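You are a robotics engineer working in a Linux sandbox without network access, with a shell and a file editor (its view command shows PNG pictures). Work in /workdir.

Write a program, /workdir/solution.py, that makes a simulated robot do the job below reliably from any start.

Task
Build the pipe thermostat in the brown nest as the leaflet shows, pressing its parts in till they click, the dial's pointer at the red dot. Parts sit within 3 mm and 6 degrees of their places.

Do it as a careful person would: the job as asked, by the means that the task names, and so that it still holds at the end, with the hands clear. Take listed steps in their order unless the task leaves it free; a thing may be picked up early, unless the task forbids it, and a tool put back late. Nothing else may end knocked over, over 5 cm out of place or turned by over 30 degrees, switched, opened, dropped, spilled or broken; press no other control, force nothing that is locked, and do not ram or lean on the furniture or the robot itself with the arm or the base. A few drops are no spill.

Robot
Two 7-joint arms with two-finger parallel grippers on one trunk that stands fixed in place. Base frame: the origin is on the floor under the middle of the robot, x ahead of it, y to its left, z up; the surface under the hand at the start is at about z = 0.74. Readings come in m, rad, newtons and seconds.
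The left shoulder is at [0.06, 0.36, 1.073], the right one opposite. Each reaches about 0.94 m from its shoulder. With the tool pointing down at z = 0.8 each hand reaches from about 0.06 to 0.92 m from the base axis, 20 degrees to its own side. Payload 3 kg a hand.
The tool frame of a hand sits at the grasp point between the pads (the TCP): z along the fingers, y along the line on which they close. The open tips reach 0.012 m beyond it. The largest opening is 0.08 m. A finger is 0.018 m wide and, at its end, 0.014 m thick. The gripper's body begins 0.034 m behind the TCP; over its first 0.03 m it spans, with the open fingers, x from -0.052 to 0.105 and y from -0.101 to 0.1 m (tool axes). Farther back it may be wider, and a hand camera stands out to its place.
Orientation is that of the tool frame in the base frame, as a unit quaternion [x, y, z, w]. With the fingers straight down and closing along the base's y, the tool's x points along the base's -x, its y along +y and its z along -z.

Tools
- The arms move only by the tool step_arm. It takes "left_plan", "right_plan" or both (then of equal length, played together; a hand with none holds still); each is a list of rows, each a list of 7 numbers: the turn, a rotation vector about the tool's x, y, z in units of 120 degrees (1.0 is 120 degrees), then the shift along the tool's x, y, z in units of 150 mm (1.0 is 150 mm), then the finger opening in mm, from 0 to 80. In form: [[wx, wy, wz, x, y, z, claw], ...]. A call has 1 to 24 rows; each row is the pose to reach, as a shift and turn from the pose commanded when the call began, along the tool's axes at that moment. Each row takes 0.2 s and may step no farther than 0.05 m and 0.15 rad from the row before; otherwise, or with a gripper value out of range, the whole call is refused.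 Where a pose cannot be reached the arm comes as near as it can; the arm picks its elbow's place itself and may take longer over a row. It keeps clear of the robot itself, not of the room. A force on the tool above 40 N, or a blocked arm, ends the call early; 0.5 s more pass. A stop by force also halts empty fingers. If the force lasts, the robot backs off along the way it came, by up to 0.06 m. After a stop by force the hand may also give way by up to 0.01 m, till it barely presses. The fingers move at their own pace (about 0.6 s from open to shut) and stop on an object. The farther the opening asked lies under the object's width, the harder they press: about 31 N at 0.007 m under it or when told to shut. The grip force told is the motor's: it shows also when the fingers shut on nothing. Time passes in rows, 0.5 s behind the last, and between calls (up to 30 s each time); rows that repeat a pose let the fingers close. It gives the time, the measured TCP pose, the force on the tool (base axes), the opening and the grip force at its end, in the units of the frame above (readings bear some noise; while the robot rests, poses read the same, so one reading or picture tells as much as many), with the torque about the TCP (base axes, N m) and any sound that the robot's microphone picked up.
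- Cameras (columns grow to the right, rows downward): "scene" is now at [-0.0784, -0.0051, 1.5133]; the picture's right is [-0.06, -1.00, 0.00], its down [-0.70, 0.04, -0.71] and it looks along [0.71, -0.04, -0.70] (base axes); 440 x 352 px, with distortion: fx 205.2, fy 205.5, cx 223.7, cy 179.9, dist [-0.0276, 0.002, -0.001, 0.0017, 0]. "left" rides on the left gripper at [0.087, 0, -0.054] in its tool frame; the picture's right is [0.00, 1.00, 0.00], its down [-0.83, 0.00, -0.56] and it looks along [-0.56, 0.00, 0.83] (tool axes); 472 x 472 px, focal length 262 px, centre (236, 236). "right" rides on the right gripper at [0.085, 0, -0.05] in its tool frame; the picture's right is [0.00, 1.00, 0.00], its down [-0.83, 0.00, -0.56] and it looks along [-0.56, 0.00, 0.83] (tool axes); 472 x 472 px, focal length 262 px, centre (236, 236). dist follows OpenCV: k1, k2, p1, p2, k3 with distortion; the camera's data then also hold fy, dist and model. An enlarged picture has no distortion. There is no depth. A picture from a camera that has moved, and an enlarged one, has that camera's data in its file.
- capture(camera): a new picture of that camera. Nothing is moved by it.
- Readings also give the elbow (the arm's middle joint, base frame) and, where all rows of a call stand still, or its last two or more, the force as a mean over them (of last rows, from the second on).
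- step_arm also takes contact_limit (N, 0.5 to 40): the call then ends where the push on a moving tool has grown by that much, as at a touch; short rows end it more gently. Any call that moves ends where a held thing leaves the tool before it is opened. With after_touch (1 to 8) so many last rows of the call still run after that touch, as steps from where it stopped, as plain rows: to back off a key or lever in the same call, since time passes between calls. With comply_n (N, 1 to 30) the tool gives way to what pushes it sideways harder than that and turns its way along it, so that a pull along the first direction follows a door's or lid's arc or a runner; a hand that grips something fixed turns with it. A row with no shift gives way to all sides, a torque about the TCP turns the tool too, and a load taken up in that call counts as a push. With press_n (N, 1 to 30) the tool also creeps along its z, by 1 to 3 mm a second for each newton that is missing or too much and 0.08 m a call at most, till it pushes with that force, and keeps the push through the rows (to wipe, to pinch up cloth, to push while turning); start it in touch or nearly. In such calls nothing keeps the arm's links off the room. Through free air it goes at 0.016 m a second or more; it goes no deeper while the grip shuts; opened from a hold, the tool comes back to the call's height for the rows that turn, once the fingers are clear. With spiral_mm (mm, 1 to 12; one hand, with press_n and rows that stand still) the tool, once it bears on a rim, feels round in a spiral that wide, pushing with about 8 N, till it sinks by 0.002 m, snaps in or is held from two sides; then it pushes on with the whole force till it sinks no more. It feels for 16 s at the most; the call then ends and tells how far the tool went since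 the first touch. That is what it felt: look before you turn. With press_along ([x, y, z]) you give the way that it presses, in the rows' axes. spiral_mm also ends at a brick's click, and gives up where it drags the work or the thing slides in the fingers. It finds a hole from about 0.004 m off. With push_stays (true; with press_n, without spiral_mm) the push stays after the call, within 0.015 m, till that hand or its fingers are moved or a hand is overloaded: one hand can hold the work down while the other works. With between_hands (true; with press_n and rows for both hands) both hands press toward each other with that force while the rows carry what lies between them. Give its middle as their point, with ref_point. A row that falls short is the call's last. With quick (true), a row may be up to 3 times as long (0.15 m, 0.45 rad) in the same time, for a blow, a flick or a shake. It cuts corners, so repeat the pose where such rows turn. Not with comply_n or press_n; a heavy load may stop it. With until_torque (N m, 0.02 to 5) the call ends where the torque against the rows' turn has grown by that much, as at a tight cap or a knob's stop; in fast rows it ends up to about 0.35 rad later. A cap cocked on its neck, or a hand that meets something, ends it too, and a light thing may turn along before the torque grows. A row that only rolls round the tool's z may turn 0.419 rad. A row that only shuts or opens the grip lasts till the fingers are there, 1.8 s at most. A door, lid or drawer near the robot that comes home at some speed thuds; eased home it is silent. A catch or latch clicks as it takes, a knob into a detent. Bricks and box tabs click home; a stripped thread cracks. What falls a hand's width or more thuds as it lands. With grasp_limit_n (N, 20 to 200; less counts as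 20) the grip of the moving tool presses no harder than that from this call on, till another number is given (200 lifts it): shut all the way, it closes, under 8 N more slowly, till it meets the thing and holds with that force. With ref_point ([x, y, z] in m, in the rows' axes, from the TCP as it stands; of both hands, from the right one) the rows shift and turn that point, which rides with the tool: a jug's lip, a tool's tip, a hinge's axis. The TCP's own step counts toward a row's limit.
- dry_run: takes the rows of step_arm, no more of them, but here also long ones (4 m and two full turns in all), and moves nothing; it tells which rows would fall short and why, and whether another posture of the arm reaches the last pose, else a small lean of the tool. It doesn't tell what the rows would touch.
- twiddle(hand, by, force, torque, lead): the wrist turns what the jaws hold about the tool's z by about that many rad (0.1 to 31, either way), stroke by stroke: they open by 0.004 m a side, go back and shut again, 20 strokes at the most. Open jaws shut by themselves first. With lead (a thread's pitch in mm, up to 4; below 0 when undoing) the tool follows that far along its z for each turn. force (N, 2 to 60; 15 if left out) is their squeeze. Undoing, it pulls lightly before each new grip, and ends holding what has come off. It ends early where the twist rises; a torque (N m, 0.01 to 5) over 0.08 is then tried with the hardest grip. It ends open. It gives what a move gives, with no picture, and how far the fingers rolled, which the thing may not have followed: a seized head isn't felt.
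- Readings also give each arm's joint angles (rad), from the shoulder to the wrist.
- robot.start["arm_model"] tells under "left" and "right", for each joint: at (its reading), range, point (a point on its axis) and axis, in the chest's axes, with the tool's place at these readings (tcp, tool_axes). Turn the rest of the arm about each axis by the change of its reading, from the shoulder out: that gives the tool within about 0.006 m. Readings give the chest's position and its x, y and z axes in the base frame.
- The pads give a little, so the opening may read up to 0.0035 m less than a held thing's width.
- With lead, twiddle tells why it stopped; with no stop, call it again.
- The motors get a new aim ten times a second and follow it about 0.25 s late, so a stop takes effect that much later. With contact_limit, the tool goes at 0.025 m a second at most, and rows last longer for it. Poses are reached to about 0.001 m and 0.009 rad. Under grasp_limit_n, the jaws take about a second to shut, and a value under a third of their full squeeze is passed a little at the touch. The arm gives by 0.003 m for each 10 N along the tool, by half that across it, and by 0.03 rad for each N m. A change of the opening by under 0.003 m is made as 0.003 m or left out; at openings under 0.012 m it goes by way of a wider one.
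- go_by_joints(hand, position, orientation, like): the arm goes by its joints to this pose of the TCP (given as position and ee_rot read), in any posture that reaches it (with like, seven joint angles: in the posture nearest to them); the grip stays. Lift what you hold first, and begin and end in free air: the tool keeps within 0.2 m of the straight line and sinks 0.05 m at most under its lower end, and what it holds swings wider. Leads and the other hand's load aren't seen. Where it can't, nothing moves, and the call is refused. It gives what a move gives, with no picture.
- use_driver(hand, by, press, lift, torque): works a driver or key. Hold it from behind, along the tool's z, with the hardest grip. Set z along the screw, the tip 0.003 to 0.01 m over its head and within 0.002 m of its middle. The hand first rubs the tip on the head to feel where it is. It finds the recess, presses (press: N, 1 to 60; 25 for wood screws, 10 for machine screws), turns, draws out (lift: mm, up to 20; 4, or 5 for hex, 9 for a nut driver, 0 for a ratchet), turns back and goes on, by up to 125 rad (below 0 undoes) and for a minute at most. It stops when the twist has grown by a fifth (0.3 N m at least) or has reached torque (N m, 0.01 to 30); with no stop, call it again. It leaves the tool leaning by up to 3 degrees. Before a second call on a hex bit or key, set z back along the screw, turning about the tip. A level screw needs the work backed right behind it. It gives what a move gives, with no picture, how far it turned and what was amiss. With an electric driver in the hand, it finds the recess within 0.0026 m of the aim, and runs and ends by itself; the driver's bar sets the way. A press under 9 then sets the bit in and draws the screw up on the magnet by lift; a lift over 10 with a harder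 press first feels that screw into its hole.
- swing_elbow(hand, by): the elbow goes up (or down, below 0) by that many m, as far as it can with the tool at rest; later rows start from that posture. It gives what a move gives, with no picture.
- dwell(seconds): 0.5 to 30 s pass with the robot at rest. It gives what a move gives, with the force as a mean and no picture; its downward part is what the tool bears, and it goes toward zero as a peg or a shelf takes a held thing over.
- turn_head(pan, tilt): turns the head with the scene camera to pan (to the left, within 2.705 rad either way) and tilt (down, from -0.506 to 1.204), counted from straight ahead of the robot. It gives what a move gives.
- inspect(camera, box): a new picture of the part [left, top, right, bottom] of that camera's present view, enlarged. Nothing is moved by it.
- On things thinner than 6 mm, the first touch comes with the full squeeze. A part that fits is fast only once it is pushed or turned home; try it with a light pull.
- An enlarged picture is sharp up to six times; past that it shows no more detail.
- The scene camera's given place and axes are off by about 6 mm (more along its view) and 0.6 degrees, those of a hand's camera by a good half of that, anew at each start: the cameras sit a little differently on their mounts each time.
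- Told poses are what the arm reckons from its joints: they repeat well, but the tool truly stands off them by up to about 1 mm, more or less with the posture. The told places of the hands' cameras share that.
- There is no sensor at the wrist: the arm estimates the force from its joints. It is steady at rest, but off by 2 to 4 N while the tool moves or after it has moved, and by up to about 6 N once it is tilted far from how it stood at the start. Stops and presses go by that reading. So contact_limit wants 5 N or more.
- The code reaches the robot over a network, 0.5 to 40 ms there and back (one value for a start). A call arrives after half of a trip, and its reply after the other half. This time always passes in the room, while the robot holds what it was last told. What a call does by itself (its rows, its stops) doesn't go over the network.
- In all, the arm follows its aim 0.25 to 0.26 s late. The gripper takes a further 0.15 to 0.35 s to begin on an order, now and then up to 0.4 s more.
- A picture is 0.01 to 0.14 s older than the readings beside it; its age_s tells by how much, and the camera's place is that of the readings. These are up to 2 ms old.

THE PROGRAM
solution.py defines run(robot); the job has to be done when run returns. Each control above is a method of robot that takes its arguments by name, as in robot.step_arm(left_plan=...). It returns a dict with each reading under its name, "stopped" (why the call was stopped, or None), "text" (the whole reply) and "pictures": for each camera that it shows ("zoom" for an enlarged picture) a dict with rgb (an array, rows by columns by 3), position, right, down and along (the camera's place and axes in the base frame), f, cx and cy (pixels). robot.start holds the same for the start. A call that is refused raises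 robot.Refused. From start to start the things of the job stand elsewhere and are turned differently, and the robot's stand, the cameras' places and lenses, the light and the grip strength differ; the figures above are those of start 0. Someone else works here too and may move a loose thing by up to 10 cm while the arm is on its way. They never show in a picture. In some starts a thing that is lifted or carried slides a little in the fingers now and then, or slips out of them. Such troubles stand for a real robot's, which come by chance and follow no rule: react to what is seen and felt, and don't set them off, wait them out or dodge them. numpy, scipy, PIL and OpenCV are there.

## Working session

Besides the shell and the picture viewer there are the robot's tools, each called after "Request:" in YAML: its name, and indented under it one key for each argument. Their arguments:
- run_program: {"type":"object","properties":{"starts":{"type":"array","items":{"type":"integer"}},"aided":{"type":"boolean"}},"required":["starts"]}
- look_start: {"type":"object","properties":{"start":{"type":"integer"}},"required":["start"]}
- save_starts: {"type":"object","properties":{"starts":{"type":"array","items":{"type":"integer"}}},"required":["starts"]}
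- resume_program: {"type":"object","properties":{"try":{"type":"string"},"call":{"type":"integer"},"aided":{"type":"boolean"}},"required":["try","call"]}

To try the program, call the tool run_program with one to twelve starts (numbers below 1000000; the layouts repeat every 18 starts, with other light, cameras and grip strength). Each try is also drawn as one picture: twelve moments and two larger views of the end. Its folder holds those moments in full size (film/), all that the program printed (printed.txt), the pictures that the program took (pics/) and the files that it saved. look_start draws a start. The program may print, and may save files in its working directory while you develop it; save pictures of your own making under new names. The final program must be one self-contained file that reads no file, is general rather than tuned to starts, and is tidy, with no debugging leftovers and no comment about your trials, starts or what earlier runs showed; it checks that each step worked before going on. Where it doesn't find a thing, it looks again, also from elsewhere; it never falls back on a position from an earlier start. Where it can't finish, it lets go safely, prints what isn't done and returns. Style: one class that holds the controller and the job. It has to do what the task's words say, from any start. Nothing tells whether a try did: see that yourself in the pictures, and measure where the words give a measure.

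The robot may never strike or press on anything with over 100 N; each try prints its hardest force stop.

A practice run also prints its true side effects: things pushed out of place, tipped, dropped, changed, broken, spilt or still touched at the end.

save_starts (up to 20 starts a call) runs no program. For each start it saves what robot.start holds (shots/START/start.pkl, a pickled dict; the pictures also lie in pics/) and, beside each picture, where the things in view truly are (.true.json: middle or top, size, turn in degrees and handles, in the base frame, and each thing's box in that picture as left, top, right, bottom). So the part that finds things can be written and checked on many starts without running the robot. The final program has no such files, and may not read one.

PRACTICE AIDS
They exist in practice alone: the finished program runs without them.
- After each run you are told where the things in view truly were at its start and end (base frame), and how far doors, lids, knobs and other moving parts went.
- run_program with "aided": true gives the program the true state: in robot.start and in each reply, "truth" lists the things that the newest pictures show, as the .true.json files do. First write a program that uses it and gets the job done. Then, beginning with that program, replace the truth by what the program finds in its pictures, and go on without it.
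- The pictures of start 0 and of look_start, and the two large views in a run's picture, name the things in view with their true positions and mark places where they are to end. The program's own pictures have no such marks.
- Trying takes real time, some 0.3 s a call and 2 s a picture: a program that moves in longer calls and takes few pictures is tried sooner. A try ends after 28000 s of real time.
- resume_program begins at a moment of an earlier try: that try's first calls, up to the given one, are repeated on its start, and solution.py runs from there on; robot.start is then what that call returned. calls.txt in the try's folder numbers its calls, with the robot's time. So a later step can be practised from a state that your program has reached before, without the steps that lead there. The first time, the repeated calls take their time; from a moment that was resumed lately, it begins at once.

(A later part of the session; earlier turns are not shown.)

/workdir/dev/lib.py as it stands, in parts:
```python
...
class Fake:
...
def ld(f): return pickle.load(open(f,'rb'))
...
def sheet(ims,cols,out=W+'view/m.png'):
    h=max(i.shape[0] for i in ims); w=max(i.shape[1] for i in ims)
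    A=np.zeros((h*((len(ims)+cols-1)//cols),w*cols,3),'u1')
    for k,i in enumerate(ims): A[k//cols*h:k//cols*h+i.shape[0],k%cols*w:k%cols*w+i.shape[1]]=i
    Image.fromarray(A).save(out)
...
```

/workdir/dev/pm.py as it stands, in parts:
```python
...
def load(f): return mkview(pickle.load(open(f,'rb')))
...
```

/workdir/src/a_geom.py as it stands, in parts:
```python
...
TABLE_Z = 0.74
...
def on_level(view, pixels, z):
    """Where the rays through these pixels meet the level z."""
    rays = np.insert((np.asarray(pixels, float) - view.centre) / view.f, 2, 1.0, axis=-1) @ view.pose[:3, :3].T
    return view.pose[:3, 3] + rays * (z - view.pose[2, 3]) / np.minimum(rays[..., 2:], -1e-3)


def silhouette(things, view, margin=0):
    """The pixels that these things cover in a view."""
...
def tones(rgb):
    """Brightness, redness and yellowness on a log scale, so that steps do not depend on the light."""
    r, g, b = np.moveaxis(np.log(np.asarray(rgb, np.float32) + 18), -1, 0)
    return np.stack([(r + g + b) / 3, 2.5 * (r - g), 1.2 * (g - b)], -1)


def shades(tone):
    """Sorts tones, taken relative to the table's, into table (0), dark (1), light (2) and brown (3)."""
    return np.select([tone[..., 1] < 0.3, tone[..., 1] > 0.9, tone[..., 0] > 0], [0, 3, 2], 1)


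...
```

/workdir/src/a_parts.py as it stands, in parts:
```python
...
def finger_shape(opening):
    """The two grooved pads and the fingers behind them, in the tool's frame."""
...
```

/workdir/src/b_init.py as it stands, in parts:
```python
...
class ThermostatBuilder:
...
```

```bash
cd /workdir && cat src/b_init.py src/c_vision.py src/d_arm.py
```

```text
STRETCHED = 0.6
OUTLOOKS = [("right", 0.69, 0.0, 1.03, 0), ("right", 0.69, -0.3, 1.03, 0), ("left", 0.69, 0.3, 1.03, 0),
            ("left", 0.74, 0.14, 1.04, 0), ("right", 0.74, -0.16, 1.04, 0), ("right", 0.66, -0.42, 1.0, -30),
            ("left", 0.62, 0.0, 0.94, 0), ("left", 0.66, 0.34, 0.98, 20)]
WALL_FROM_NEST = 0.555
LYING = (0.005, 0.005, 0.001, 0.004, 0.004, 0.2)


def upright(yaw=0.0, tilt=0.0):
    """A tool pointing down; at yaw 0 its camera is on the robot's side, and a tilt raises the camera."""
    return pose(turn=Z * yaw) @ pose(turn=Y * (np.pi + tilt))


class ThermostatBuilder:
    def __init__(self, robot):
        self.robot = robot
        self.state = dict(robot.start)
        self.aim = {hand: self.tool(hand) for hand in HANDS}
        self.opening = {hand: 0.08 for hand in HANDS}
        self.shoulder = {hand: np.array(robot.start["arm_model"][hand]["point"][0][:2]) for hand in HANDS}
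        self.mount = {hand: np.eye(4) for hand in HANDS}
        self.lens = {}
        for hand in HANDS:
            view = self.as_view(hand, robot.start["pictures"][hand])
            self.lens[hand] = Record(on_tool=inverse(view.tool) @ view.told, f=view.f, centre=view.centre,
                                     size=len(view.rgb))

        self.nest = thing("nest", nest_shape(), [Z])
        self.leaflet = thing("leaflet", leaflet_shape(), [np.array([-np.sin(27 * DEG), 0, np.cos(27 * DEG)])])
        self.parts = part_list()
        self.bare = np.zeros(MAP_SIZE, bool)
        self.unknown = np.zeros(MAP_SIZE, bool)
        self.load = None
        self.chart()
    # ------------------------------------------------------------------------ fitting shapes

    @staticmethod
    def edge_points(form, place, eye, chosen):
        """The chosen edge samples in the room, moved onto the rounded surface, and their outward direction."""
        own_eye = moved(inverse(place), eye)
        points, first, second = form.points[chosen], form.first[chosen], form.second[chosen]
        sight = unit(own_eye - points)
        flat = form.under[chosen] >= 0
        rim = ~flat & ((sight * first).sum(1) * (sight * second).sum(1) < 0)
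        across = unit(np.cross(form.along[chosen], sight))
        across *= np.sign((across * np.where(flat[:, None], second, first + second)).sum(1, keepdims=True))
        surface = np.where(rim[:, None], across, unit(first + second))
        points = points + form.rounding[chosen, None] * (surface - first - second)
        return moved(place, points), across @ place[:3, :3].T

    def visible_edges(self, form, place, view, others=()):
        """Edge samples that the view shows, each with the step of tone that is expected across it."""
        eye = view.pose[:3, 3]
        sight = unit(moved(inverse(place), eye) - form.points)
        first, second = (sight * form.first).sum(1), (sight * form.second).sum(1)
        flat = form.under >= 0
        rim = ~flat & (first * second < 0)
        crease = ~flat & (np.minimum(first, second) > 0.05) & ((form.first * form.second).sum(1) < 0.8)
        chosen = np.flatnonzero(rim | crease | flat & (first > 0.2))
        points, across = self.edge_points(form, place, eye, chosen)
        pixels = project(view, points)
        distance = np.linalg.norm(points - eye, axis=1)
        things = [(form, place), *others]
        inner = cast(things, eye, points - 0.3 * MM * across)[0]
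        outer, behind = cast(things, eye, points + 0.6 * MM * across)
        floor = (eye[2] - TABLE_Z) / np.maximum(unit(eye - points)[:, 2], 1e-3)
        behind = np.where(flat[chosen], form.under[chosen], np.where(outer < floor, behind, 0))
        keep = ((np.minimum(inner, outer) > distance - 2.5 * MM) & (inner < distance + 8 * MM)
                & (pixels > 4).all(1) & (pixels < np.array(view.rgb.shape[1::-1]) - 5).all(1))
        normals = unit(project(view, points + 0.1 * MM * across) - pixels)
        tangents = unit(project(view, points + 0.1 * MM * form.along[chosen] @ place[:3, :3].T) - pixels)
        normals = unit(normals - tangents * (normals * tangents).sum(1, keepdims=True))
        step = np.where(crease[chosen, None], 0, TONES[behind] - TONES[form.colour[chosen]])
        return Record(chosen=chosen[keep], pixels=pixels[keep], normals=normals[keep], step=step[keep],
                      strong=np.abs(step[keep]).sum(1) > 0.1, scale=view.f / distance[keep])

    @staticmethod
    def measure_edges(view, edges, reach):
        """Looks up to reach across each edge; gives the offset in pixels and how clear the edge is."""
        pitch = max(0.5, reach * np.median(edges.scale) / 14)
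        count = max(4, int(reach * np.median(edges.scale) / pitch + 1))
        half = max(1, int(round(2.0 / pitch)))
        offsets = np.arange(-count - half - 2, count + half + 3) * pitch
        line = edges.pixels[:, None] + offsets[:, None] * edges.normals[:, None]
        sideways = edges.normals[:, None, ::-1] * (1, -1) * max(1.2, pitch)
        rgb = sum(cv2.remap(view.rgb, (line + k * sideways).astype(np.float32), None, cv2.INTER_LINEAR,
                            borderMode=cv2.BORDER_REPLICATE).astype(np.float32) for k in (-1, 0, 1)) / 3
        tone = tones(rgb)
        jump = (tone[:, 2 * half:] - tone[:, :-2 * half])[:, 2:-2]
        expected = edges.step / ((edges.step ** 2).sum(1, keepdims=True) + 1e-6)
        clear = np.where(edges.strong[:, None], np.einsum("nsc,nc->ns", jump, expected) / 0.5,
                         np.abs(jump[..., 0]) / 0.35)
        slope = np.linalg.norm(rgb[:, 2:] - rgb[:, :-2], axis=-1)[:, half - 1:len(offsets) - half - 1]
        peak = (slope[:, 2:-2] >= slope[:, 1:-3]) & (slope[:, 2:-2] >= slope[:, 3:-1])
        merit = np.tanh(np.maximum(clear, 0)) * peak * np.exp(-0.8 * (np.arange(-count, count + 1) / count) ** 2)
        best, rows = merit.argmax(1), np.arange(len(rgb))
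        window = slope[rows[:, None], best[:, None] + np.arange(5)]
        window = (window - 0.7 * window.min(1, keepdims=True)) ** 2 + 1e-6
        offset = (best - count + window @ np.arange(-2, 3) / window.sum(1)) * pitch
        return offset, np.clip(clear[rows, best], 0, 1) * peak[rows, best]

    def fit(self, form, place, views, axes, spread, others=(), reaches=(2.5, 1.5, 0.8, 0.5, 0.5), prior=None):
        """Moves a shape onto its edges in the views, held to a prior pose by a spread along the axes."""
        frame = pose(moved(place, form.middle), axes)
        start = place if prior is None else prior
        state = twist(inverse(frame) @ place @ inverse(start) @ frame)
        stiffness = np.diag(1 / np.square(spread))
        support = 0.0
        for reach in reaches:
            slopes, misses, weights, strong = [], [], [], []
            for view in views:
                edges = self.visible_edges(form, place, view, others)
                if len(edges.chosen) < 8:
                    continue
                offset, clear = self.measure_edges(view, edges, reach * MM)
                points = self.edge_points(form, place, view.pose[:3, 3], edges.chosen)[0]
                nudges = [frame @ pose(d[:3], d[3:]) @ inverse(frame) for d in np.eye(6) * 1e-5]
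                slopes.append(np.stack([((project(view, moved(nudge, points)) - edges.pixels) * edges.normals).sum(1)
                                        for nudge in nudges], 1) * 1e5 / edges.scale[:, None])
                misses.append(offset / edges.scale)
                weights.append(clear)
                strong.append(np.where(edges.strong, np.maximum(0.4 * MM, 1.2 / edges.scale), 0))
            if not slopes:
                return Record(place=place, support=0.0, seen=0)
            slopes, misses, clear, band = (np.concatenate(a) for a in (slopes, misses, weights, strong))
            weights = clear ** 2 * np.where(band > 0, 1, 0.25)
            weights *= 25 * len(views) / max(weights.sum(), 25) / (0.15 * MM) ** 2
            change = np.zeros(6)
            for width in (1.0, 0.6, 0.4, 0.3):
                robust = weights / (1 + ((misses - slopes @ change) / (width * reach * MM)) ** 2) ** 2
                change = np.linalg.solve(slopes.T @ (robust[:, None] * slopes) + stiffness,
                                         slopes.T @ (robust * misses) - stiffness @ state)
            state = state + change
            place = frame @ pose(state[:3], state[3:]) @ inverse(frame) @ start
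            support = (clear * (np.abs(misses - slopes @ change) < band)).sum() / max((band > 0).sum(), 1)
        return Record(place=place, support=support, seen=int((band > 0).sum()))

    def search(self, form, places, view, radius, others=(), keep=4):
        """Slides each of the places across the picture by up to radius; gives those that match best."""
        middle = moved(places[0], form.middle)
        scale = view.f / np.linalg.norm(middle - view.pose[:3, 3])
        shrink = min(1.0, 1 / (scale * max(0.6 * MM, form.radius / 45, radius / 40)))
        small = cv2.resize(view.rgb, None, fx=shrink, fy=shrink, interpolation=cv2.INTER_AREA)
        span = int(radius * scale * shrink) + 1
        tone = np.pad(tones(cv2.GaussianBlur(small.astype(np.float32), (0, 0), 0.7)),
                      ((span + 2,) * 2, (span + 2,) * 2, (0, 0)), mode="edge")
        rightward, downward = (np.gradient(tone, axis=axis) * 3 for axis in (1, 0))
        maps, found = {}, []
        for place in places:
            edges = self.visible_edges(form, place, view, others)
            strong = np.flatnonzero(edges.strong)
            strong = strong[::len(strong) // 150 + 1]
            total = np.zeros((2 * span + 1,) * 2, np.float32)
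            for k in strong:
                way = int(round(np.arctan2(edges.normals[k, 1], edges.normals[k, 0]) * 8 / np.pi)) % 16
                key = (way, *edges.step[k])
                if key not in maps:
                    jump = rightward * np.cos(way * np.pi / 8) + downward * np.sin(way * np.pi / 8)
                    match = jump @ edges.step[k] / (edges.step[k] @ edges.step[k])
                    maps[key] = np.clip(match / 0.5 - 0.1, 0, 1).astype(np.float32)
                u, v = ((edges.pixels[k] + 0.5) * shrink).astype(int) + 2
                total += maps[key][v:v + 2 * span + 1, u:u + 2 * span + 1]
            if len(strong) > 15:
                v, u = np.unravel_index(total.argmax(), total.shape)
                middle = moved(place, form.middle)
                there = on_level(view, project(view, middle) + (np.array([u, v]) - span) / shrink, middle[2])
                found.append((total[v, u] / len(strong), pose(there - middle) @ place))
        best = []
        for _, place in sorted(found, key=lambda item: -item[0]):
            if len(best) < keep and all(np.linalg.norm(twist(inverse(b) @ place)[3:]) > 20 * DEG for b in best):
                best.append(place)
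        return best
    # --------------------------------------------------------------------------- kinematics

    def forward(self, hand, joints):
        """Tool poses, joint points and joint axes for rows of joint angles."""
        model = self.robot.start["arm_model"][hand]
        chest = np.array(self.robot.start["chest position"])
        turn, shift = np.tile(np.eye(3), (len(joints), 1, 1)), np.zeros((len(joints), 3))
        points, axes = [], []
        for k, (point, axis) in enumerate(zip(np.array(model["point"]) + chest, unit(np.array(model["axis"])))):
            points.append(turn @ point + shift)
            axes.append(turn @ axis)
            turn = turn @ Rotation.from_rotvec(np.outer(joints[:, k] - model["at"][k], axis)).as_matrix()
            shift = points[-1] - turn @ point
        tools = np.tile(np.eye(4), (len(joints), 1, 1))
        tools[:, :3, :3] = turn @ Rotation.from_matrix(np.transpose(model["tool_axes"])).as_matrix()
        tools[:, :3, 3] = turn @ (model["tcp"] + chest) + shift
        return tools, np.stack(points, 1), np.stack(axes, 1)

    def postures(self, hand, tools):
        """Joint angles with the elbow upright for each tool pose, and whether the arm has room there."""
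        tools = np.reshape(tools, (-1, 4, 4))
        limits = np.array(self.robot.start["arm_model"][hand]["range"])
        side = 1 if hand == "right" else -1
        bearing = np.arctan2(*(tools[:, :2, 3] - self.shoulder[hand]).T[::-1])
        joints = np.tile([0, 0.8, 0, 1.5, 0, 0.9, 0], (len(tools), 1))
        joints[:, 0] = side * bearing
        joints[:, 6] = side * (bearing - np.arctan2(-tools[:, 0, 1], tools[:, 1, 1]))
        for _ in range(22):
            now, points, axes = self.forward(hand, joints)
            askew = Rotation.from_matrix(tools[:, :3, :3] @ now[:, :3, :3].transpose(0, 2, 1)).as_rotvec()
            miss = np.c_[tools[:, :3, 3] - now[:, :3, 3], 0.3 * askew]
            slope = np.concatenate([np.cross(axes, now[:, None, :3, 3] - points), 0.3 * axes], 2)
            slope[:, 2] = 0
            change = np.linalg.solve(slope @ slope.transpose(0, 2, 1) + 1e-4 * np.eye(7), slope @ miss[..., None])[..., 0]
            joints += change * 0.4 / np.maximum(np.abs(change).max(1, keepdims=True), 0.4)
            joints[:, 3] = np.maximum(joints[:, 3], STRETCHED - 0.05)
        joints[:, 6] = (joints[:, 6] - limits[6].mean() + np.pi) % (2 * np.pi) + limits[6].mean() - np.pi
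        inside = ((joints > limits[:, 0] + 0.1) & (joints < limits[:, 1] - 0.1)).all(1)
        return joints, (inside & (np.linalg.norm(miss, axis=1) < 0.5 * MM) & (joints[:, 3] > STRETCHED)
                        & (joints[:, 5] > 0.15) & (np.abs(joints[:, 4]) < 1.7))

    # ------------------------------------------------------------------------------- moving

    def tool(self, hand):
        """The measured pose of a hand's tool."""
        return pose(self.state[hand + "_position"], Rotation.from_quat(self.state[hand + "_ee_rot"]).as_matrix())

    def width(self, hand):
        return self.state[hand + "_gripper_width"]

    def force(self, hand):
        return np.array(self.state[hand + "_ft_force"])

    def play(self, hand, targets, **options):
        """Moves the tool through up to 24 poses; tells whether it got to the last."""
        rows = []
        for target in targets:
            step = twist(inverse(self.aim[hand]) @ target)
            rows.append([*(step[3:] / (120 * DEG)), *(step[:3] / 0.15), self.opening[hand] / MM])
        reply = self.robot.step_arm(**{hand + "_plan": np.array(rows).tolist()}, **options)
        self.state.update(reply)
        drifted = "press_n" in options or "comply_n" in options
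        arrived = not reply["stopped"] and "out of reach" not in reply["text"]
        self.aim[hand] = targets[-1] if arrived and not drifted else self.tool(hand)
        return arrived

    def slide(self, hand, target, pace=0.02, rest=0, **options):
        """Moves the tool along a straight line, by pace a row at most."""
        while True:
            start = self.aim[hand]
            step = twist(inverse(start) @ target)
            count = int(max(np.linalg.norm(step[:3]) / pace, np.linalg.norm(step[3:]) / 0.08)) + 1
            parts = np.minimum(np.arange(1, min(count + rest, 24) + 1) / count, 1)
            if not self.play(hand, [start @ pose(step[:3] * k, step[3:] * k) for k in parts], **options):
                return False
            if parts[-1] == 1:
                return True

    def settle(self, hand, target):
        """Takes the tool to a pose close by and makes up for what it falls short of it."""
        self.slide(hand, target, 0.005)
        for _ in range(3):
            miss = twist(inverse(self.tool(hand)) @ target)
            if np.linalg.norm(miss[:3]) < 0.3 * MM and np.linalg.norm(miss[3:]) < 0.3 * DEG:
                break
            self.slide(hand, self.aim[hand] @ pose(miss[:3], miss[3:]), 0.005)

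    def set_fingers(self, hand, opening):
        if opening != self.opening[hand]:
            self.opening[hand] = opening
            self.play(hand, [self.aim[hand]] * 5)

    def swing(self, hand, target, joints):
        """One move by the joints; tells whether the tool arrived."""
        try:
            reply = self.robot.go_by_joints(hand=hand, position=target[:3, 3].tolist(), like=joints.tolist(),
                                            orientation=Rotation.from_matrix(target[:3, :3]).as_quat().tolist())
        except self.robot.Refused:
            return False
        self.state.update(reply)
        arrived = not reply["stopped"] and np.linalg.norm(self.tool(hand)[:3, 3] - target[:3, 3]) < 3 * MM
        self.aim[hand] = target if arrived else self.tool(hand)
        return arrived

    # ----------------------------------------------------------------------------- pictures

    def as_view(self, hand, picture):
        """A picture with the camera's pose, corrected by what is known of its mount."""
        axes = Rotation.from_matrix(np.c_[picture["right"], picture["down"], picture["along"]]).as_matrix()
        told = pose(picture["position"], axes)
        return Record(rgb=np.ascontiguousarray(picture["rgb"]), told=told, pose=told @ self.mount[hand],
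                      f=picture["f"], centre=np.array([picture["cx"], picture["cy"]]) - 0.5, tool=self.tool(hand))

    def enlarge(self, hand, box):
        return self.as_view(hand, self.robot.inspect(camera=hand, box=[int(v) for v in box])["pictures"]["zoom"])

    def photograph(self, hand, point, radius):
        """An enlarged picture of the ball round a point."""
        lens = self.lens[hand]
        view = Record(pose=self.tool(hand) @ lens.on_tool @ self.mount[hand], f=lens.f, centre=lens.centre)
        half = int(np.clip(lens.f * radius / moved(inverse(view.pose), point)[2], lens.size / 12, lens.size / 2))
        u, v = np.clip(project(view, point), half, lens.size - half).astype(int)
        return self.enlarge(hand, (u - half, v - half, u + half, v + half))
```

```bash
cd /workdir && cat src/e_world.py src/f_survey.py; cat dev/build.py dev/proxy.py dev/exp3.py dev/lib.py
```

```text
    # ------------------------------------------------------------------------ keeping clear

    def things(self, without=None):
        """Shapes and poses of all that is known to stand on the bench."""
        return [(known.form, known.place) for known in (self.nest, self.leaflet, *self.parts)
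                if known.place is not None and known is not without]

    def fingers(self, hand):
        return finger_shape(self.width(hand)), self.tool(hand)

    def chart(self, without=None):
        """Draws the map of heights, and widens it by the room that each part of the robot needs."""
        heights = np.full(MAP_SIZE, TABLE_Z, np.float32)
        solids = [moved(place, body.corners) for form, place in self.things(without) for body in form.bodies]
        for corners in sorted(solids, key=lambda solid: solid[:, 2].max()):
            outline = cv2.convexHull(np.stack(cells(corners)[::-1], -1))
            cv2.fillConvexPoly(heights, outline, float(corners[:, 2].max()))
        heights[self.unknown & ~self.bare & (heights < TABLE_Z + 0.03)] = TABLE_Z + 0.03
        self.wall = 0.54 if self.nest.place is None else self.nest.place[1, 3] + WALL_FROM_NEST
        heights[:, cells(Y * self.wall)[1]:] = 2.0
        self.heights = Record(plain=heights, fine=widened(heights, 1) + 0.8 * MM, coarse=widened(heights, 5) + 2.5 * MM,
                              transit=widened(heights, 14) + 12 * MM,
                              arm=cv2.dilate(heights, np.ones((111, 111), np.uint8)) + 0.06)

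    @staticmethod
    def above(heights, tools, points):
        """For each tool pose, whether all of its points are over these heights."""
        free = np.zeros(len(tools), bool)
        for k in range(0, len(tools), 2000):
            at = carried(tools[k:k + 2000].astype(np.float32), points.astype(np.float32))
            free[k:k + 2000] = (at[..., 2] > heights[cells(at)]).all(1)
        return free

    def hand_clear(self, tools, points):
        free = self.above(self.heights.coarse, tools, points.coarse)
        free[free] = self.above(self.heights.fine, tools[free], points.fine)
        return free

    def arm_clear(self, hand, joints):
        tools, points, _ = self.forward(hand, joints)
        elbow, wrist, flange = points[:, 3], points[:, 4], points[:, 6]
        links = np.stack([elbow, (elbow + wrist) / 2, wrist, flange, flange - 0.11 * tools[:, :3, 2]], 1)
        return (links[..., 2] > self.heights.arm[cells(links)]).all(1) & (links[:, :3, 1].max(1) < self.wall - 0.125)

    def travel(self, hand, target):
        """Takes the tool to a pose through free air, by the lowest way that is clear; tells whether it got there."""
        start, joints_now = self.aim[hand], np.array(self.state[hand + "_joint angles"])
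        points = hand_points(self.width(hand) - 2 * GAP)
        if self.load is not None and self.load.hand == hand:
            points.fine = np.vstack([points.fine, moved(self.load.pose, self.load.part.form.points[::4])])
        for rise, back in ((0, 0), (0.03, 0), (0.03, 0.04), (0.06, 0.08), (0.1, 0.14), (0.16, 0.22)):
            stops = [pose([*(back * unit(self.shoulder[hand] - end[:2, 3])), rise]) @ end for end in (start, target)]
            stops = np.array((stops if rise else []) + [target])
            joints, reachable = self.postures(hand, stops)
            legs = list(zip([joints_now, *joints], joints))
            path = np.vstack([np.linspace(a, b, 3 + int(np.abs(b - a).max() / 0.025)) for a, b in legs])
            tools = self.forward(hand, path)[0]
            at_end = np.min([np.abs(tools - end)[:, :3].max((1, 2)) for end in (start, target)], axis=0) < 0.04
            roomy = self.above(self.heights.transit, tools, np.vstack([points.fine, points.coarse]))
            if reachable[-1] and ((roomy | at_end & self.hand_clear(tools, points)) & self.arm_clear(hand, path)).all():
                return all(self.swing(hand, stop, posture) for stop, posture in zip(stops, joints))
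        return False

    def use(self, hand):
        """Parks the other hand out of the way."""
        other = HANDS[1 - HANDS.index(hand)]
        parked = pose([0.4, self.shoulder[other][1], 1.0]) @ upright()
        if not np.allclose(self.aim[other], parked, atol=0.02):
            self.travel(other, parked)
    # ----------------------------------------------------------------------- finding things

    def capture(self, hand):
        return self.as_view(hand, self.robot.capture(camera=hand)["pictures"][hand])

    def calibrate(self, hand):
        """Finds how the camera truly sits from how it sees the open pads; tells whether they showed clearly."""
        self.set_fingers(hand, 0.08)
        form, tool = self.fingers(hand)
        view = self.capture(hand)
        guess = self.search(form, [pose(view.pose[:3, 2] * k * MM) @ tool for k in range(-17, 18, 2)], view, 0.012)
        views = [self.photograph(hand, moved(guess[0], [0, side * 0.045, 0.003]), 0.024) for side in SIDES]
        found = self.fit(form, guess[0], views, tool[:3, :3], [0.006] * 3 + [0.008] * 3,
                         reaches=(2.5, 1.5, 1, 0.6, 0.4, 0.3), prior=tool)
        if found.support > 0.55:
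            self.mount[hand] = inverse(view.told) @ tool @ inverse(found.place) @ view.pose
        return found.support > 0.55

    def recognise(self, sought, view, where, radius, others, enough=1.0):
        """The best fit of a thing that lies on the bench within radius of a point."""
        best = Record(place=None, support=0.0)
        for turn in sought.rests:
            if best.support > enough:
                break
            yaws = np.arange(0, 360 / len(sought.alike) if abs(turn[2, 2]) > 0.9 else 360, 10) * DEG
            places = [resting(sought.form, turn, where, yaw) for yaw in yaws]
            for place in self.search(sought.form, places, view, radius, others, keep=3):
                found = self.fit(sought.form, place, [view], np.eye(3), LYING, others)
                if found.seen > 20 and found.support > best.support:
                    best = found
        return best

    def find_leaflet(self, view, others):
        form, turn = self.leaflet.form, self.leaflet.rests[0]
        places = [resting(form, turn, (1.0, 0.05), yaw * DEG) for yaw in range(-36, 37, 2)]
        fits = [self.fit(form, place, [view], np.eye(3), (0.02, 0.02, 0.002, 0.002, 0.002, 0.1), others, (12, 8, 5, 3))
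                for place in self.search(form, places, view, 0.16, others, keep=2)]
        for found in sorted(fits, key=lambda item: item.support):
            if found.support > 0.3:
                self.leaflet.place = found.place

    def label_side(self, view, place):
        """The nest's pose, turned so that its label is on its own -y side."""
        strip = np.array([(x, -42, 10) for x in range(-30, 31)]) * MM
        ways = [place, place @ pose(turn=Z * np.pi)]
        strips = [cv2.remap(view.rgb, project(view, moved(way, strip))[None].astype(np.float32), None, cv2.INTER_LINEAR)
                  for way in ways]
        return ways[int(np.argmax([pixels[..., 2].mean() for pixels in strips]))]

    def name_blob(self, hand, view, blob, shade, hidden):
        """Looks closely at a patch that is not the bench; tells whether it showed a thing that was missing."""
        pixels = np.argwhere(blob)[:, ::-1]
        ground = on_level(view, pixels, TABLE_Z + 0.01)
        where = (ground.min(0) + ground.max(0)) / 2
        radius = np.linalg.norm(ground - where, axis=1).max()
        cell = (moved(inverse(view.pose), where)[2] / view.f) ** 2
        likely = []
        for sought in (self.nest, *self.parts):
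            size = np.sort(sought.form.high - sought.form.low)
            own = shades(TONES[sought.form.body_colours[0]] - TONES[0])
            if sought.place is None and (shade[blob] == own).sum() * cell > 0.3 * size[0] * size[1] \
                    and 0.55 * sought.form.radius < radius < sought.form.radius + 0.06:
                likely.append(sought)
        if not likely:
            return False
        close = self.photograph(hand, where, radius + 0.015)
        others = [self.fingers(hand), *self.things()]
        fits = []
        for sought in sorted(likely, key=lambda item: abs(item.form.radius - radius)):
            leeway = max(radius - 0.7 * sought.form.radius, 0) + 0.008
            fits.append((sought, self.recognise(sought, close, where, leeway, others, enough=0.75)))
            if fits[-1][1].support > 0.75:
                break
        sought, found = max(fits, key=lambda pair: pair[1].support)
        if found.support < 0.55:
            return False
        covered = silhouette([(sought.form, found.place)], view)
        if hidden[covered].mean() > 0.06 or (shade[covered] > 0).mean() < 0.6:
            return False
        sought.place = self.label_side(close, found.place) if sought is self.nest else found.place
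        return True

    def scan(self, hand):
        """Takes a wide picture; names what it shows, and notes which cells of the bench are bare."""
        view = self.capture(hand)
        fingers = self.fingers(hand)
        size = self.lens[hand].size
        hidden = silhouette([fingers], view, 5) | ~np.pad(np.ones((size - 30, size - 8), bool), ((4, 26), (4, 4)))
        ground = on_level(view, np.moveaxis(np.mgrid[:size, :size][::-1], 0, -1), TABLE_Z)
        tone = tones(cv2.GaussianBlur(view.rgb, (0, 0), 0.6))
        tone -= np.median(tone[~hidden & (np.abs(ground[..., 0] - 0.72) < 0.12) & (np.abs(ground[..., 1]) < 0.5)], axis=0)
        shade = shades(tone)
        bare = (shade == 0) & ~hidden
        lit = bare & (tone[..., 0] > -0.25)
        ahead = np.abs(ground[..., 1] - view.pose[1, 3]) < 0.15
        front = next(x for x in np.arange(0.45, 1.0, 0.005)
                     if x > 0.7 or np.mean([0, *lit[ahead & (np.abs(ground[..., 0] - x) < 0.003)]]) > 0.5)
        bench = (ground[..., 0] > front + 0.005) & (ground[..., 0] < 1.05) & (np.abs(ground[..., 1]) < 0.75)
        if self.leaflet.place is None:
            self.find_leaflet(view, [fingers])
        for part in self.parts:
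            if part.place is not None and not part.home:
                covered = silhouette([(part.form, part.place)], view)
                if (covered & bare).sum() > 0.55 * covered.sum():
                    part.place = None
        tried = hidden | ~bench
        while True:
            strange = ~bare & ~tried & ~silhouette(self.things(), view, 2)
            strange = cv2.morphologyEx(strange.astype(np.uint8), cv2.MORPH_OPEN, np.ones((3, 3)))
            count, labels, stats, _ = cv2.connectedComponentsWithStats(strange)
            if count < 2 or stats[1:, 4].max() < 25:
                break
            blob = labels == 1 + stats[1:, 4].argmax()
            if not self.name_blob(hand, view, blob, shade, hidden):
                tried |= blob
        known = silhouette(self.things(), view, 3)
        grid = np.moveaxis(np.mgrid[:MAP_SIZE[0], :MAP_SIZE[1]], 0, -1) * MM + MAP_CORNER
        pixels = project(view, np.insert(grid, 2, TABLE_Z, axis=-1)).astype(np.float32)
        for cells_so_far, mask in ((self.bare, bare & bench), (self.unknown, bench & ~bare & ~hidden & ~known)):
            cells_so_far |= cv2.remap(mask.astype(np.uint8), pixels, None, cv2.INTER_NEAREST) > 0
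        self.chart()

    def survey(self, wanted=()):
        """Looks over the whole bench, and from other places too while a wanted thing is missing."""
        self.bare[:], self.unknown[:] = False, False
        for k, (hand, x, y, z, yaw) in enumerate(OUTLOOKS):
            if k >= 3 and all(sought.place is not None for sought in wanted):
                break
            self.use(hand)
            self.set_fingers(hand, 0.014)
            if self.travel(hand, pose([x, y, z]) @ upright(yaw * DEG, 5 * DEG)):
                self.scan(hand)
        return all(sought.place is not None for sought in wanted)
import sys,os
W='/workdir/'
names=sorted(f for f in os.listdir(W+'src') if f.endswith('.py'))
out=''
for n in names:
    out+=('\n\n' if n=='b_init.py' else '\n' if n>'b_init.py' else '')+open(W+'src/'+n).read()
for e in sys.argv[1:]:
    if e=='final': out+='\n\ndef run(robot):\n    ThermostatBuilder(robot).build()\n'
    else: out+=open(W+'dev/'+e+'.py').read()
compile(out,'s','exec'); open(W+'solution.py','w').write(out); print(len(out.split('\n')),'lines')


# ---- development only
import pickle, time, sys
from PIL import Image
class Proxy:
    def __init__(s, robot):
        s._r=robot; s.start=robot.start; s.Refused=robot.Refused; s.n=0; s.f=open('log.txt','w'); s.truth={}
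        s._t(robot.start)
    def _t(s,r):
        for t in r.get('truth') or []: s.truth[t['name']]=t
    def note(s,*a):
        print(*a); print('##',*a,file=s.f,flush=True)
    def __getattr__(s,name):
        def call(**kw):
            s.n+=1
            short={k:(('%d rows last %s'%(len(v),np.round(np.array(v[-1])*[120,120,120,150,150,150,1],1).tolist())) if k.endswith('plan') else np.round(v,3).tolist() if isinstance(v,list) else v) for k,v in kw.items()}
            try: r=getattr(s._r,name)(**kw)
            except s.Refused as e:
                print(s.n,name,short,'REFUSED',e,file=s.f,flush=True); s.n-=1; raise
            s._t(r)
            h=kw.get('hand') or ('left' if 'left_plan' in kw else 'right' if 'right_plan' in kw else None)
            extra=[l for l in r['text'].split('\n') if not l.startswith(('time','left_','right_','chest','head pan','left joints','right joints','stops so','truth'))]
            print(s.n,name,short,'' if h is None or 'time' not in r else '-> t%.1f %s F%s w%.1f g%.0f'%(r['time'],np.round(np.array(r[h+'_position'])*1000,1).tolist(),r[h+'_ft_force'],r[h+'_gripper_width']*1000,r[h+'_finger_force']),'' if name=='inspect' else ' | '.join(extra),file=s.f,flush=True)
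            return r
        return call
def keep(view,name):
    pickle.dump(view,open(name+'.pkl','wb')); Image.fromarray(view.rgb).save(name+'.png')
class Dev(ThermostatBuilder):
    n=0
    def recognise(s,sought,view,where,radius,others,enough=1.0):
        t=time.time(); r=ThermostatBuilder.recognise(s,sought,view,where,radius,others,enough)
        s.robot.note('rec',s.n,sought.name,np.round(where,3),round(radius,3),'%.2f'%r.support,'%.1fs'%(time.time()-t))
        pickle.dump((sought.name,view,where,radius,[(p.name,p.place) for p in (s.nest,s.leaflet,*s.parts)],r),open(f'rec{s.n}.pkl','wb')); s.n+=1
        return r
    def capture(s,h):
        v=ThermostatBuilder.capture(s,h); keep(v,f'cap{s.robot.n}'); return v
def run(robot):
    robot=Proxy(robot); robot.note=lambda *a: print('##',*a,file=robot.f,flush=True); s=Dev(robot); t=time.time()
    print('cal',[s.calibrate(h) for h in HANDS],s.survey([s.nest,s.leaflet,*s.parts]),'%.0fs'%(time.time()-t))
    line=''
    for p in (s.nest,s.leaflet):
        line+=f' {p.name} '+('None' if p.place is None else '%s %.0f'%(np.round(p.place[:2,3],3),np.degrees(np.arctan2(-p.place[0,1],p.place[1,1]))))
    for p in s.parts:
        tr=[x for n,x in robot.truth.items() if p.name in n]
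        if p.place is None: line+=f' {p.name[:4]}:NONE'
        else: line+=' %s:%s/%d'%(p.name[:4],'%.1f'%(1000*np.linalg.norm(moved(p.place,p.form.middle)-tr[0]['centre'])) if tr else '?',int(np.argmax([r[2]@p.place[2,:3] for r in p.rests])))
    print(line)
    pickle.dump(([p.place for p in (s.nest,s.leaflet,*s.parts)],s.bare,s.unknown,robot.start,robot.truth,s.state),open('world.pkl','wb'))
    im=np.dstack([np.clip((s.heights.plain-.74)*3000,0,255),s.bare*90,(s.unknown&~s.bare)*255]).astype('u1')[300:900,200:1400][::-1,::-1]
    Image.fromarray(im).save('map.png')
import sys,pickle,glob,time,os
from PIL import Image
W='/workdir/'
SRC=['a_geom','a_parts','b_init','d_arm','c_vision']
def source(extra=()):
    names=sorted(f for f in os.listdir(W+'src') if f.endswith('.py'))
    out=''
    for n in names:
        t=open(W+'src/'+n).read()
        out+=('\n\n' if n=='b_init.py' else '\n' if n>'b_init.py' and not n.startswith('z') else '')+t
    return out
exec(source())
class Fake:
    class Refused(Exception): pass
    def __init__(s,start): s.start=start
def rdir(k): return glob.glob(W+f'runs/01[01]_start{k}')[0]
def ld(f): return pickle.load(open(f,'rb'))
def draw(b,form,place,view,others=(),S=1.5,gain=1.3,im=None):
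    if im is None: im=cv2.resize((255*(view.rgb/255.)**(1/gain)).astype('u1'),None,fx=S,fy=S,interpolation=cv2.INTER_CUBIC)
    e=b.visible_edges(form,place,view,others)
    for p,s in zip(e.pixels,e.strong):
        cv2.circle(im,tuple((((p+0.5)*S-0.5)*8).astype(int).tolist()),8,(255,0,0) if s else (0,90,255),-1,cv2.LINE_AA,3)
    return im
def sheet(ims,cols,out=W+'view/m.png'):
    h=max(i.shape[0] for i in ims); w=max(i.shape[1] for i in ims)
    A=np.zeros((h*((len(ims)+cols-1)//cols),w*cols,3),'u1')
    for k,i in enumerate(ims): A[k//cols*h:k//cols*h+i.shape[0],k%cols*w:k%cols*w+i.shape[1]]=i
    Image.fromarray(A).save(out)
np.set_printoptions(suppress=True,linewidth=200)
```

```bash
cd /workdir && grep '##' runs/012_start19/log.txt; ls runs/012_start19; ls start0/pics; python - <<'E'
import pickle
w=pickle.load(open('runs/012_start19/world.pkl','rb'))
for k,v in w[4].items(): print(k,v)
E
```

```text
## rec 0 nest [0.768 0.086 0.75 ] 0.04 1.00 0.3s
## rec 1 base shell [ 0.677 -0.072  0.75 ] 0.026 0.12 0.5s
## rec 2 cover [ 0.677 -0.072  0.75 ] 0.029 0.99 0.1s
## rec 3 switch [0.819 0.277 0.75 ] 0.019 0.92 0.2s
## rec 4 grommet [ 0.759 -0.174  0.75 ] 0.015 0.37 0.9s
## rec 5 dial [ 0.759 -0.174  0.75 ] 0.01 0.95 0.2s
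## rec 6 terminal block [0.788 0.333 0.75 ] 0.016 0.96 0.3s
## rec 7 terminal block [0.862 0.048 0.75 ] 0.014 0.39 1.0s
## rec 8 pilot light [0.862 0.048 0.75 ] 0.015 1.00 0.3s
## rec 9 base shell [ 0.69  -0.464  0.75 ] 0.068 0.25 0.5s
## rec 10 base shell [ 0.695 -0.542  0.75 ] 0.07 0.20 0.5s
## rec 11 base shell [ 0.71  -0.579  0.75 ] 0.049 0.23 0.5s
## rec 12 base shell [ 0.985 -0.721  0.75 ] 0.015 0.15 0.5s
## rec 13 terminal block [ 0.985 -0.721  0.75 ] 0.047 0.50 0.5s
## rec 14 grommet [ 0.985 -0.721  0.75 ] 0.05 0.35 0.8s
## rec 15 grommet [ 0.772 -0.49   0.75 ] 0.013 0.15 0.7s
## rec 16 terminal block [ 0.781 -0.63   0.75 ] 0.014 0.27 0.5s
## rec 17 grommet [ 0.675 -0.32   0.75 ] 0.008 0.97 0.1s
## rec 18 base shell [0.668 0.369 0.75 ] 0.024 0.85 0.5s
## rec 19 terminal block [0.789 0.339 0.75 ] 0.015 0.97 0.2s
## rec 20 grommet [0.958 0.23  0.75 ] 0.012 0.08 1.5s
## rec 21 grommet [ 0.735 -0.444  0.75 ] 0.058 0.26 0.7s
## rec 22 grommet [ 0.675 -0.319  0.75 ] 0.008 0.99 0.1s
## rec 23 grommet [ 0.777 -0.482  0.75 ] 0.011 0.27 0.7s
## rec 24 grommet [ 0.516 -0.645  0.75 ] 0.05 0.21 0.8s
## rec 25 grommet [ 0.47  -0.479  0.75 ] 0.023 0.03 0.8s
## rec 26 grommet [ 0.494 -0.51   0.75 ] 0.027 0.02 0.9s
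## rec 27 grommet [ 0.47  -0.551  0.75 ] 0.011 0.03 0.8s
## rec 28 grommet [ 0.499 -0.548  0.75 ] 0.013 0.02 0.8s
## rec 29 grommet [ 0.677 -0.319  0.75 ] 0.01 1.00 0.2s
calls.txt
cap1.pkl
cap1.png
cap10.pkl
cap10.png
cap18.pkl
cap18.png
cap29.pkl
cap29.png
cap34.pkl
cap34.png
cap37.pkl
cap37.png
cap4.pkl
cap4.png
cap42.pkl
cap42.png
film
film.png
log.txt
map.png
pics
printed.txt
rec0.pkl
rec1.pkl
rec10.pkl
rec11.pkl
rec12.pkl
rec13.pkl
rec14.pkl
rec15.pkl
rec16.pkl
rec17.pkl
rec18.pkl
rec19.pkl
rec2.pkl
rec20.pkl
rec21.pkl
rec22.pkl
rec23.pkl
rec24.pkl
rec25.pkl
rec26.pkl
rec27.pkl
rec28.pkl
rec29.pkl
rec3.pkl
rec4.pkl
rec5.pkl
rec6.pkl
rec7.pkl
rec8.pkl
rec9.pkl
solution.py
world.pkl
000_left.json
000_left.png
000_right.json
000_right.png
000_scene.json
000_scene.png
black base shell {'name': 'black base shell', 'centre': [0.667, 0.37, 0.748], 'size': [0.122, 0.052, 0.016], 'yaw': 100.0, 'tilt': 0, 'foot_top_z': [0.74, 0.756]}
brown bimetal switch {'name': 'brown bimetal switch', 'centre': [0.81, 0.266, 0.754], 'size': [0.044, 0.028, 0.042], 'yaw': -72.0, 'tilt': 90, 'foot_top_z': [0.74, 0.768]}
white terminal block {'name': 'white terminal block', 'centre': [0.787, 0.338, 0.749], 'size': [0.018, 0.03, 0.022], 'yaw': 10.0, 'tilt': 90, 'foot_top_z': [0.74, 0.758]}
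orange pilot light {'name': 'orange pilot light', 'centre': [0.867, 0.047, 0.746], 'size': [0.012, 0.012, 0.037], 'yaw': -70.0, 'tilt': 90, 'foot_top_z': [0.74, 0.752]}
black cable grommet {'name': 'black cable grommet', 'centre': [0.677, -0.321, 0.749], 'size': [0.019, 0.02, 0.019], 'yaw': -80.0, 'tilt': 0, 'foot_top_z': [0.74, 0.759]}
cream cover {'name': 'cream cover', 'centre': [0.674, -0.07, 0.754], 'size': [0.112, 0.052, 0.028], 'yaw': -179.0, 'tilt': 0, 'foot_top_z': [0.74, 0.768]}
black dial {'name': 'black dial', 'centre': [0.76, -0.174, 0.747], 'size': [0.032, 0.031, 0.015], 'yaw': 57.0, 'tilt': 0, 'foot_top_z': [0.74, 0.755]}
yellow sample thermostat {'name': 'yellow sample thermostat', 'centre': [0.782, -0.448, 0.745], 'size': [0.018, 0.01, 0.034], 'yaw': -90.0, 'tilt': 90, 'foot_top_z': [0.74, 0.75]}
yellow test lead {'name': 'yellow test lead', 'centre': [0.669, -0.47, 0.742], 'corners': [[0.595, -0.485, 0.741], [0.757, -0.492, 0.745], [0.759, -0.448, 0.745], [0.593, -0.456, 0.741]], 'top_z': 0.745}
yellow test plug {'name': 'yellow test plug', 'centre': [0.78, -0.492, 0.745], 'size': [0.013, 0.011, 0.034], 'yaw': -90.0, 'tilt': 90, 'foot_top_z': [0.74, 0.751]}
leaflet {'name': 'leaflet', 'centre': [1.022, 0.028, 0.873], 'size': [0.42, 0.193, 0.265], 'yaw': -84.0, 'tilt': 0, 'foot_top_z': [0.74, 1.005]}
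red sample thermostat {'name': 'red sample thermostat', 'centre': [0.79, -0.538, 0.745], 'size': [0.018, 0.01, 0.034], 'yaw': -90.0, 'tilt': 90, 'foot_top_z': [0.74, 0.75]}
red test lead {'name': 'red test lead', 'centre': [0.673, -0.56, 0.742], 'corners': [[0.596, -0.574, 0.741], [0.765, -0.582, 0.745], [0.767, -0.538, 0.745], [0.596, -0.543, 0.741]], 'top_z': 0.745}
red test plug {'name': 'red test plug', 'centre': [0.787, -0.582, 0.745], 'size': [0.013, 0.011, 0.034], 'yaw': -90.0, 'tilt': 90, 'foot_top_z': [0.74, 0.751]}
```

View /workdir/start0/pics/000_scene.png

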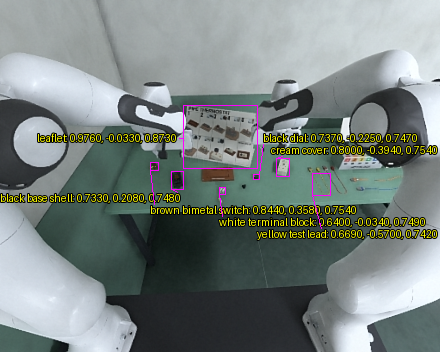

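```bash
cd /workdir && cat > dev/t_cov.py <<'E'
exec(open('/workdir/dev/lib.py').read())
d=W+'runs/012_start19/'
w=ld(d+'world.pkl'); b=ThermostatBuilder(Fake(w[3]))
import re
caps=sorted(int(re.findall(r'cap(\d+)',f)[0]) for f in glob.glob(d+'cap*.pkl')); print(caps)
ims=[]
for rec,cap in ((6,10),(17,18),(19,29),(22,34)):
    name,close,where,radius,places,r=ld(d+f'rec{rec}.pkl'); view=ld(d+f'cap{cap}.pkl')
    p=[p for p in b.parts if p.name==name][0]
    fingers=(finger_shape(0.014),view.tool); size=472
    hidden = silhouette([fingers], view, 5) | ~np.pad(np.ones((size - 30, size - 8), bool), ((4, 26), (4, 4)))
    ground = on_level(view, np.moveaxis(np.mgrid[:size, :size][::-1], 0, -1), TABLE_Z)
    tone = tones(cv2.GaussianBlur(view.rgb, (0, 0), 0.6))
    tone -= np.median(tone[~hidden & (np.abs(ground[..., 0] - 0.72) < 0.12) & (np.abs(ground[..., 1]) < 0.5)], axis=0)
    shade = shades(tone)
    cov=silhouette([(p.form,r.place)],view)
    print(name,cov.sum(),hidden[cov].mean(),(shade[cov]>0).mean(),np.round(np.median(tone[cov],axis=0),2))
    im=view.rgb.copy(); im[hidden]//=2
    im2=np.array([[0,90,0],[0,0,0],[255,255,255],[200,100,0]],'u1')[shade]; im2[cov,2]=160
    ims+=[im,im2]
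sheet(ims[0::2]+ims[1::2],4)
E
python dev/t_cov.py
```

```text
[1, 4, 10, 18, 29, 34, 37, 42]
terminal block 448 0.17857142857142858 0.8995535714285714 [ 0.16  0.53 -0.12]
grommet 267 0.0 0.550561797752809 [-0.84  0.37 -0.11]
terminal block 448 0.0 0.9174107142857143 [ 0.35  0.53 -0.12]
grommet 0 nan nan [nan nan nan]/workdir/dev/t_cov.py:17: RuntimeWarning: Mean of empty slice.
  print(name,cov.sum(),hidden[cov].mean(),(shade[cov]>0).mean(),np.round(np.median(tone[cov],axis=0),2))
numpy/_core/_methods.py:144: RuntimeWarning: invalid value encountered in scalar divide
  ret = ret.dtype.type(ret / rcount)
numpy/_core/fromnumeric.py:3860: RuntimeWarning: Mean of empty slice.
  return _methods._mean(a, axis=axis, dtype=dtype,
numpy/_core/_methods.py:136: RuntimeWarning: invalid value encountered in divide
  ret = um.true_divide(
```

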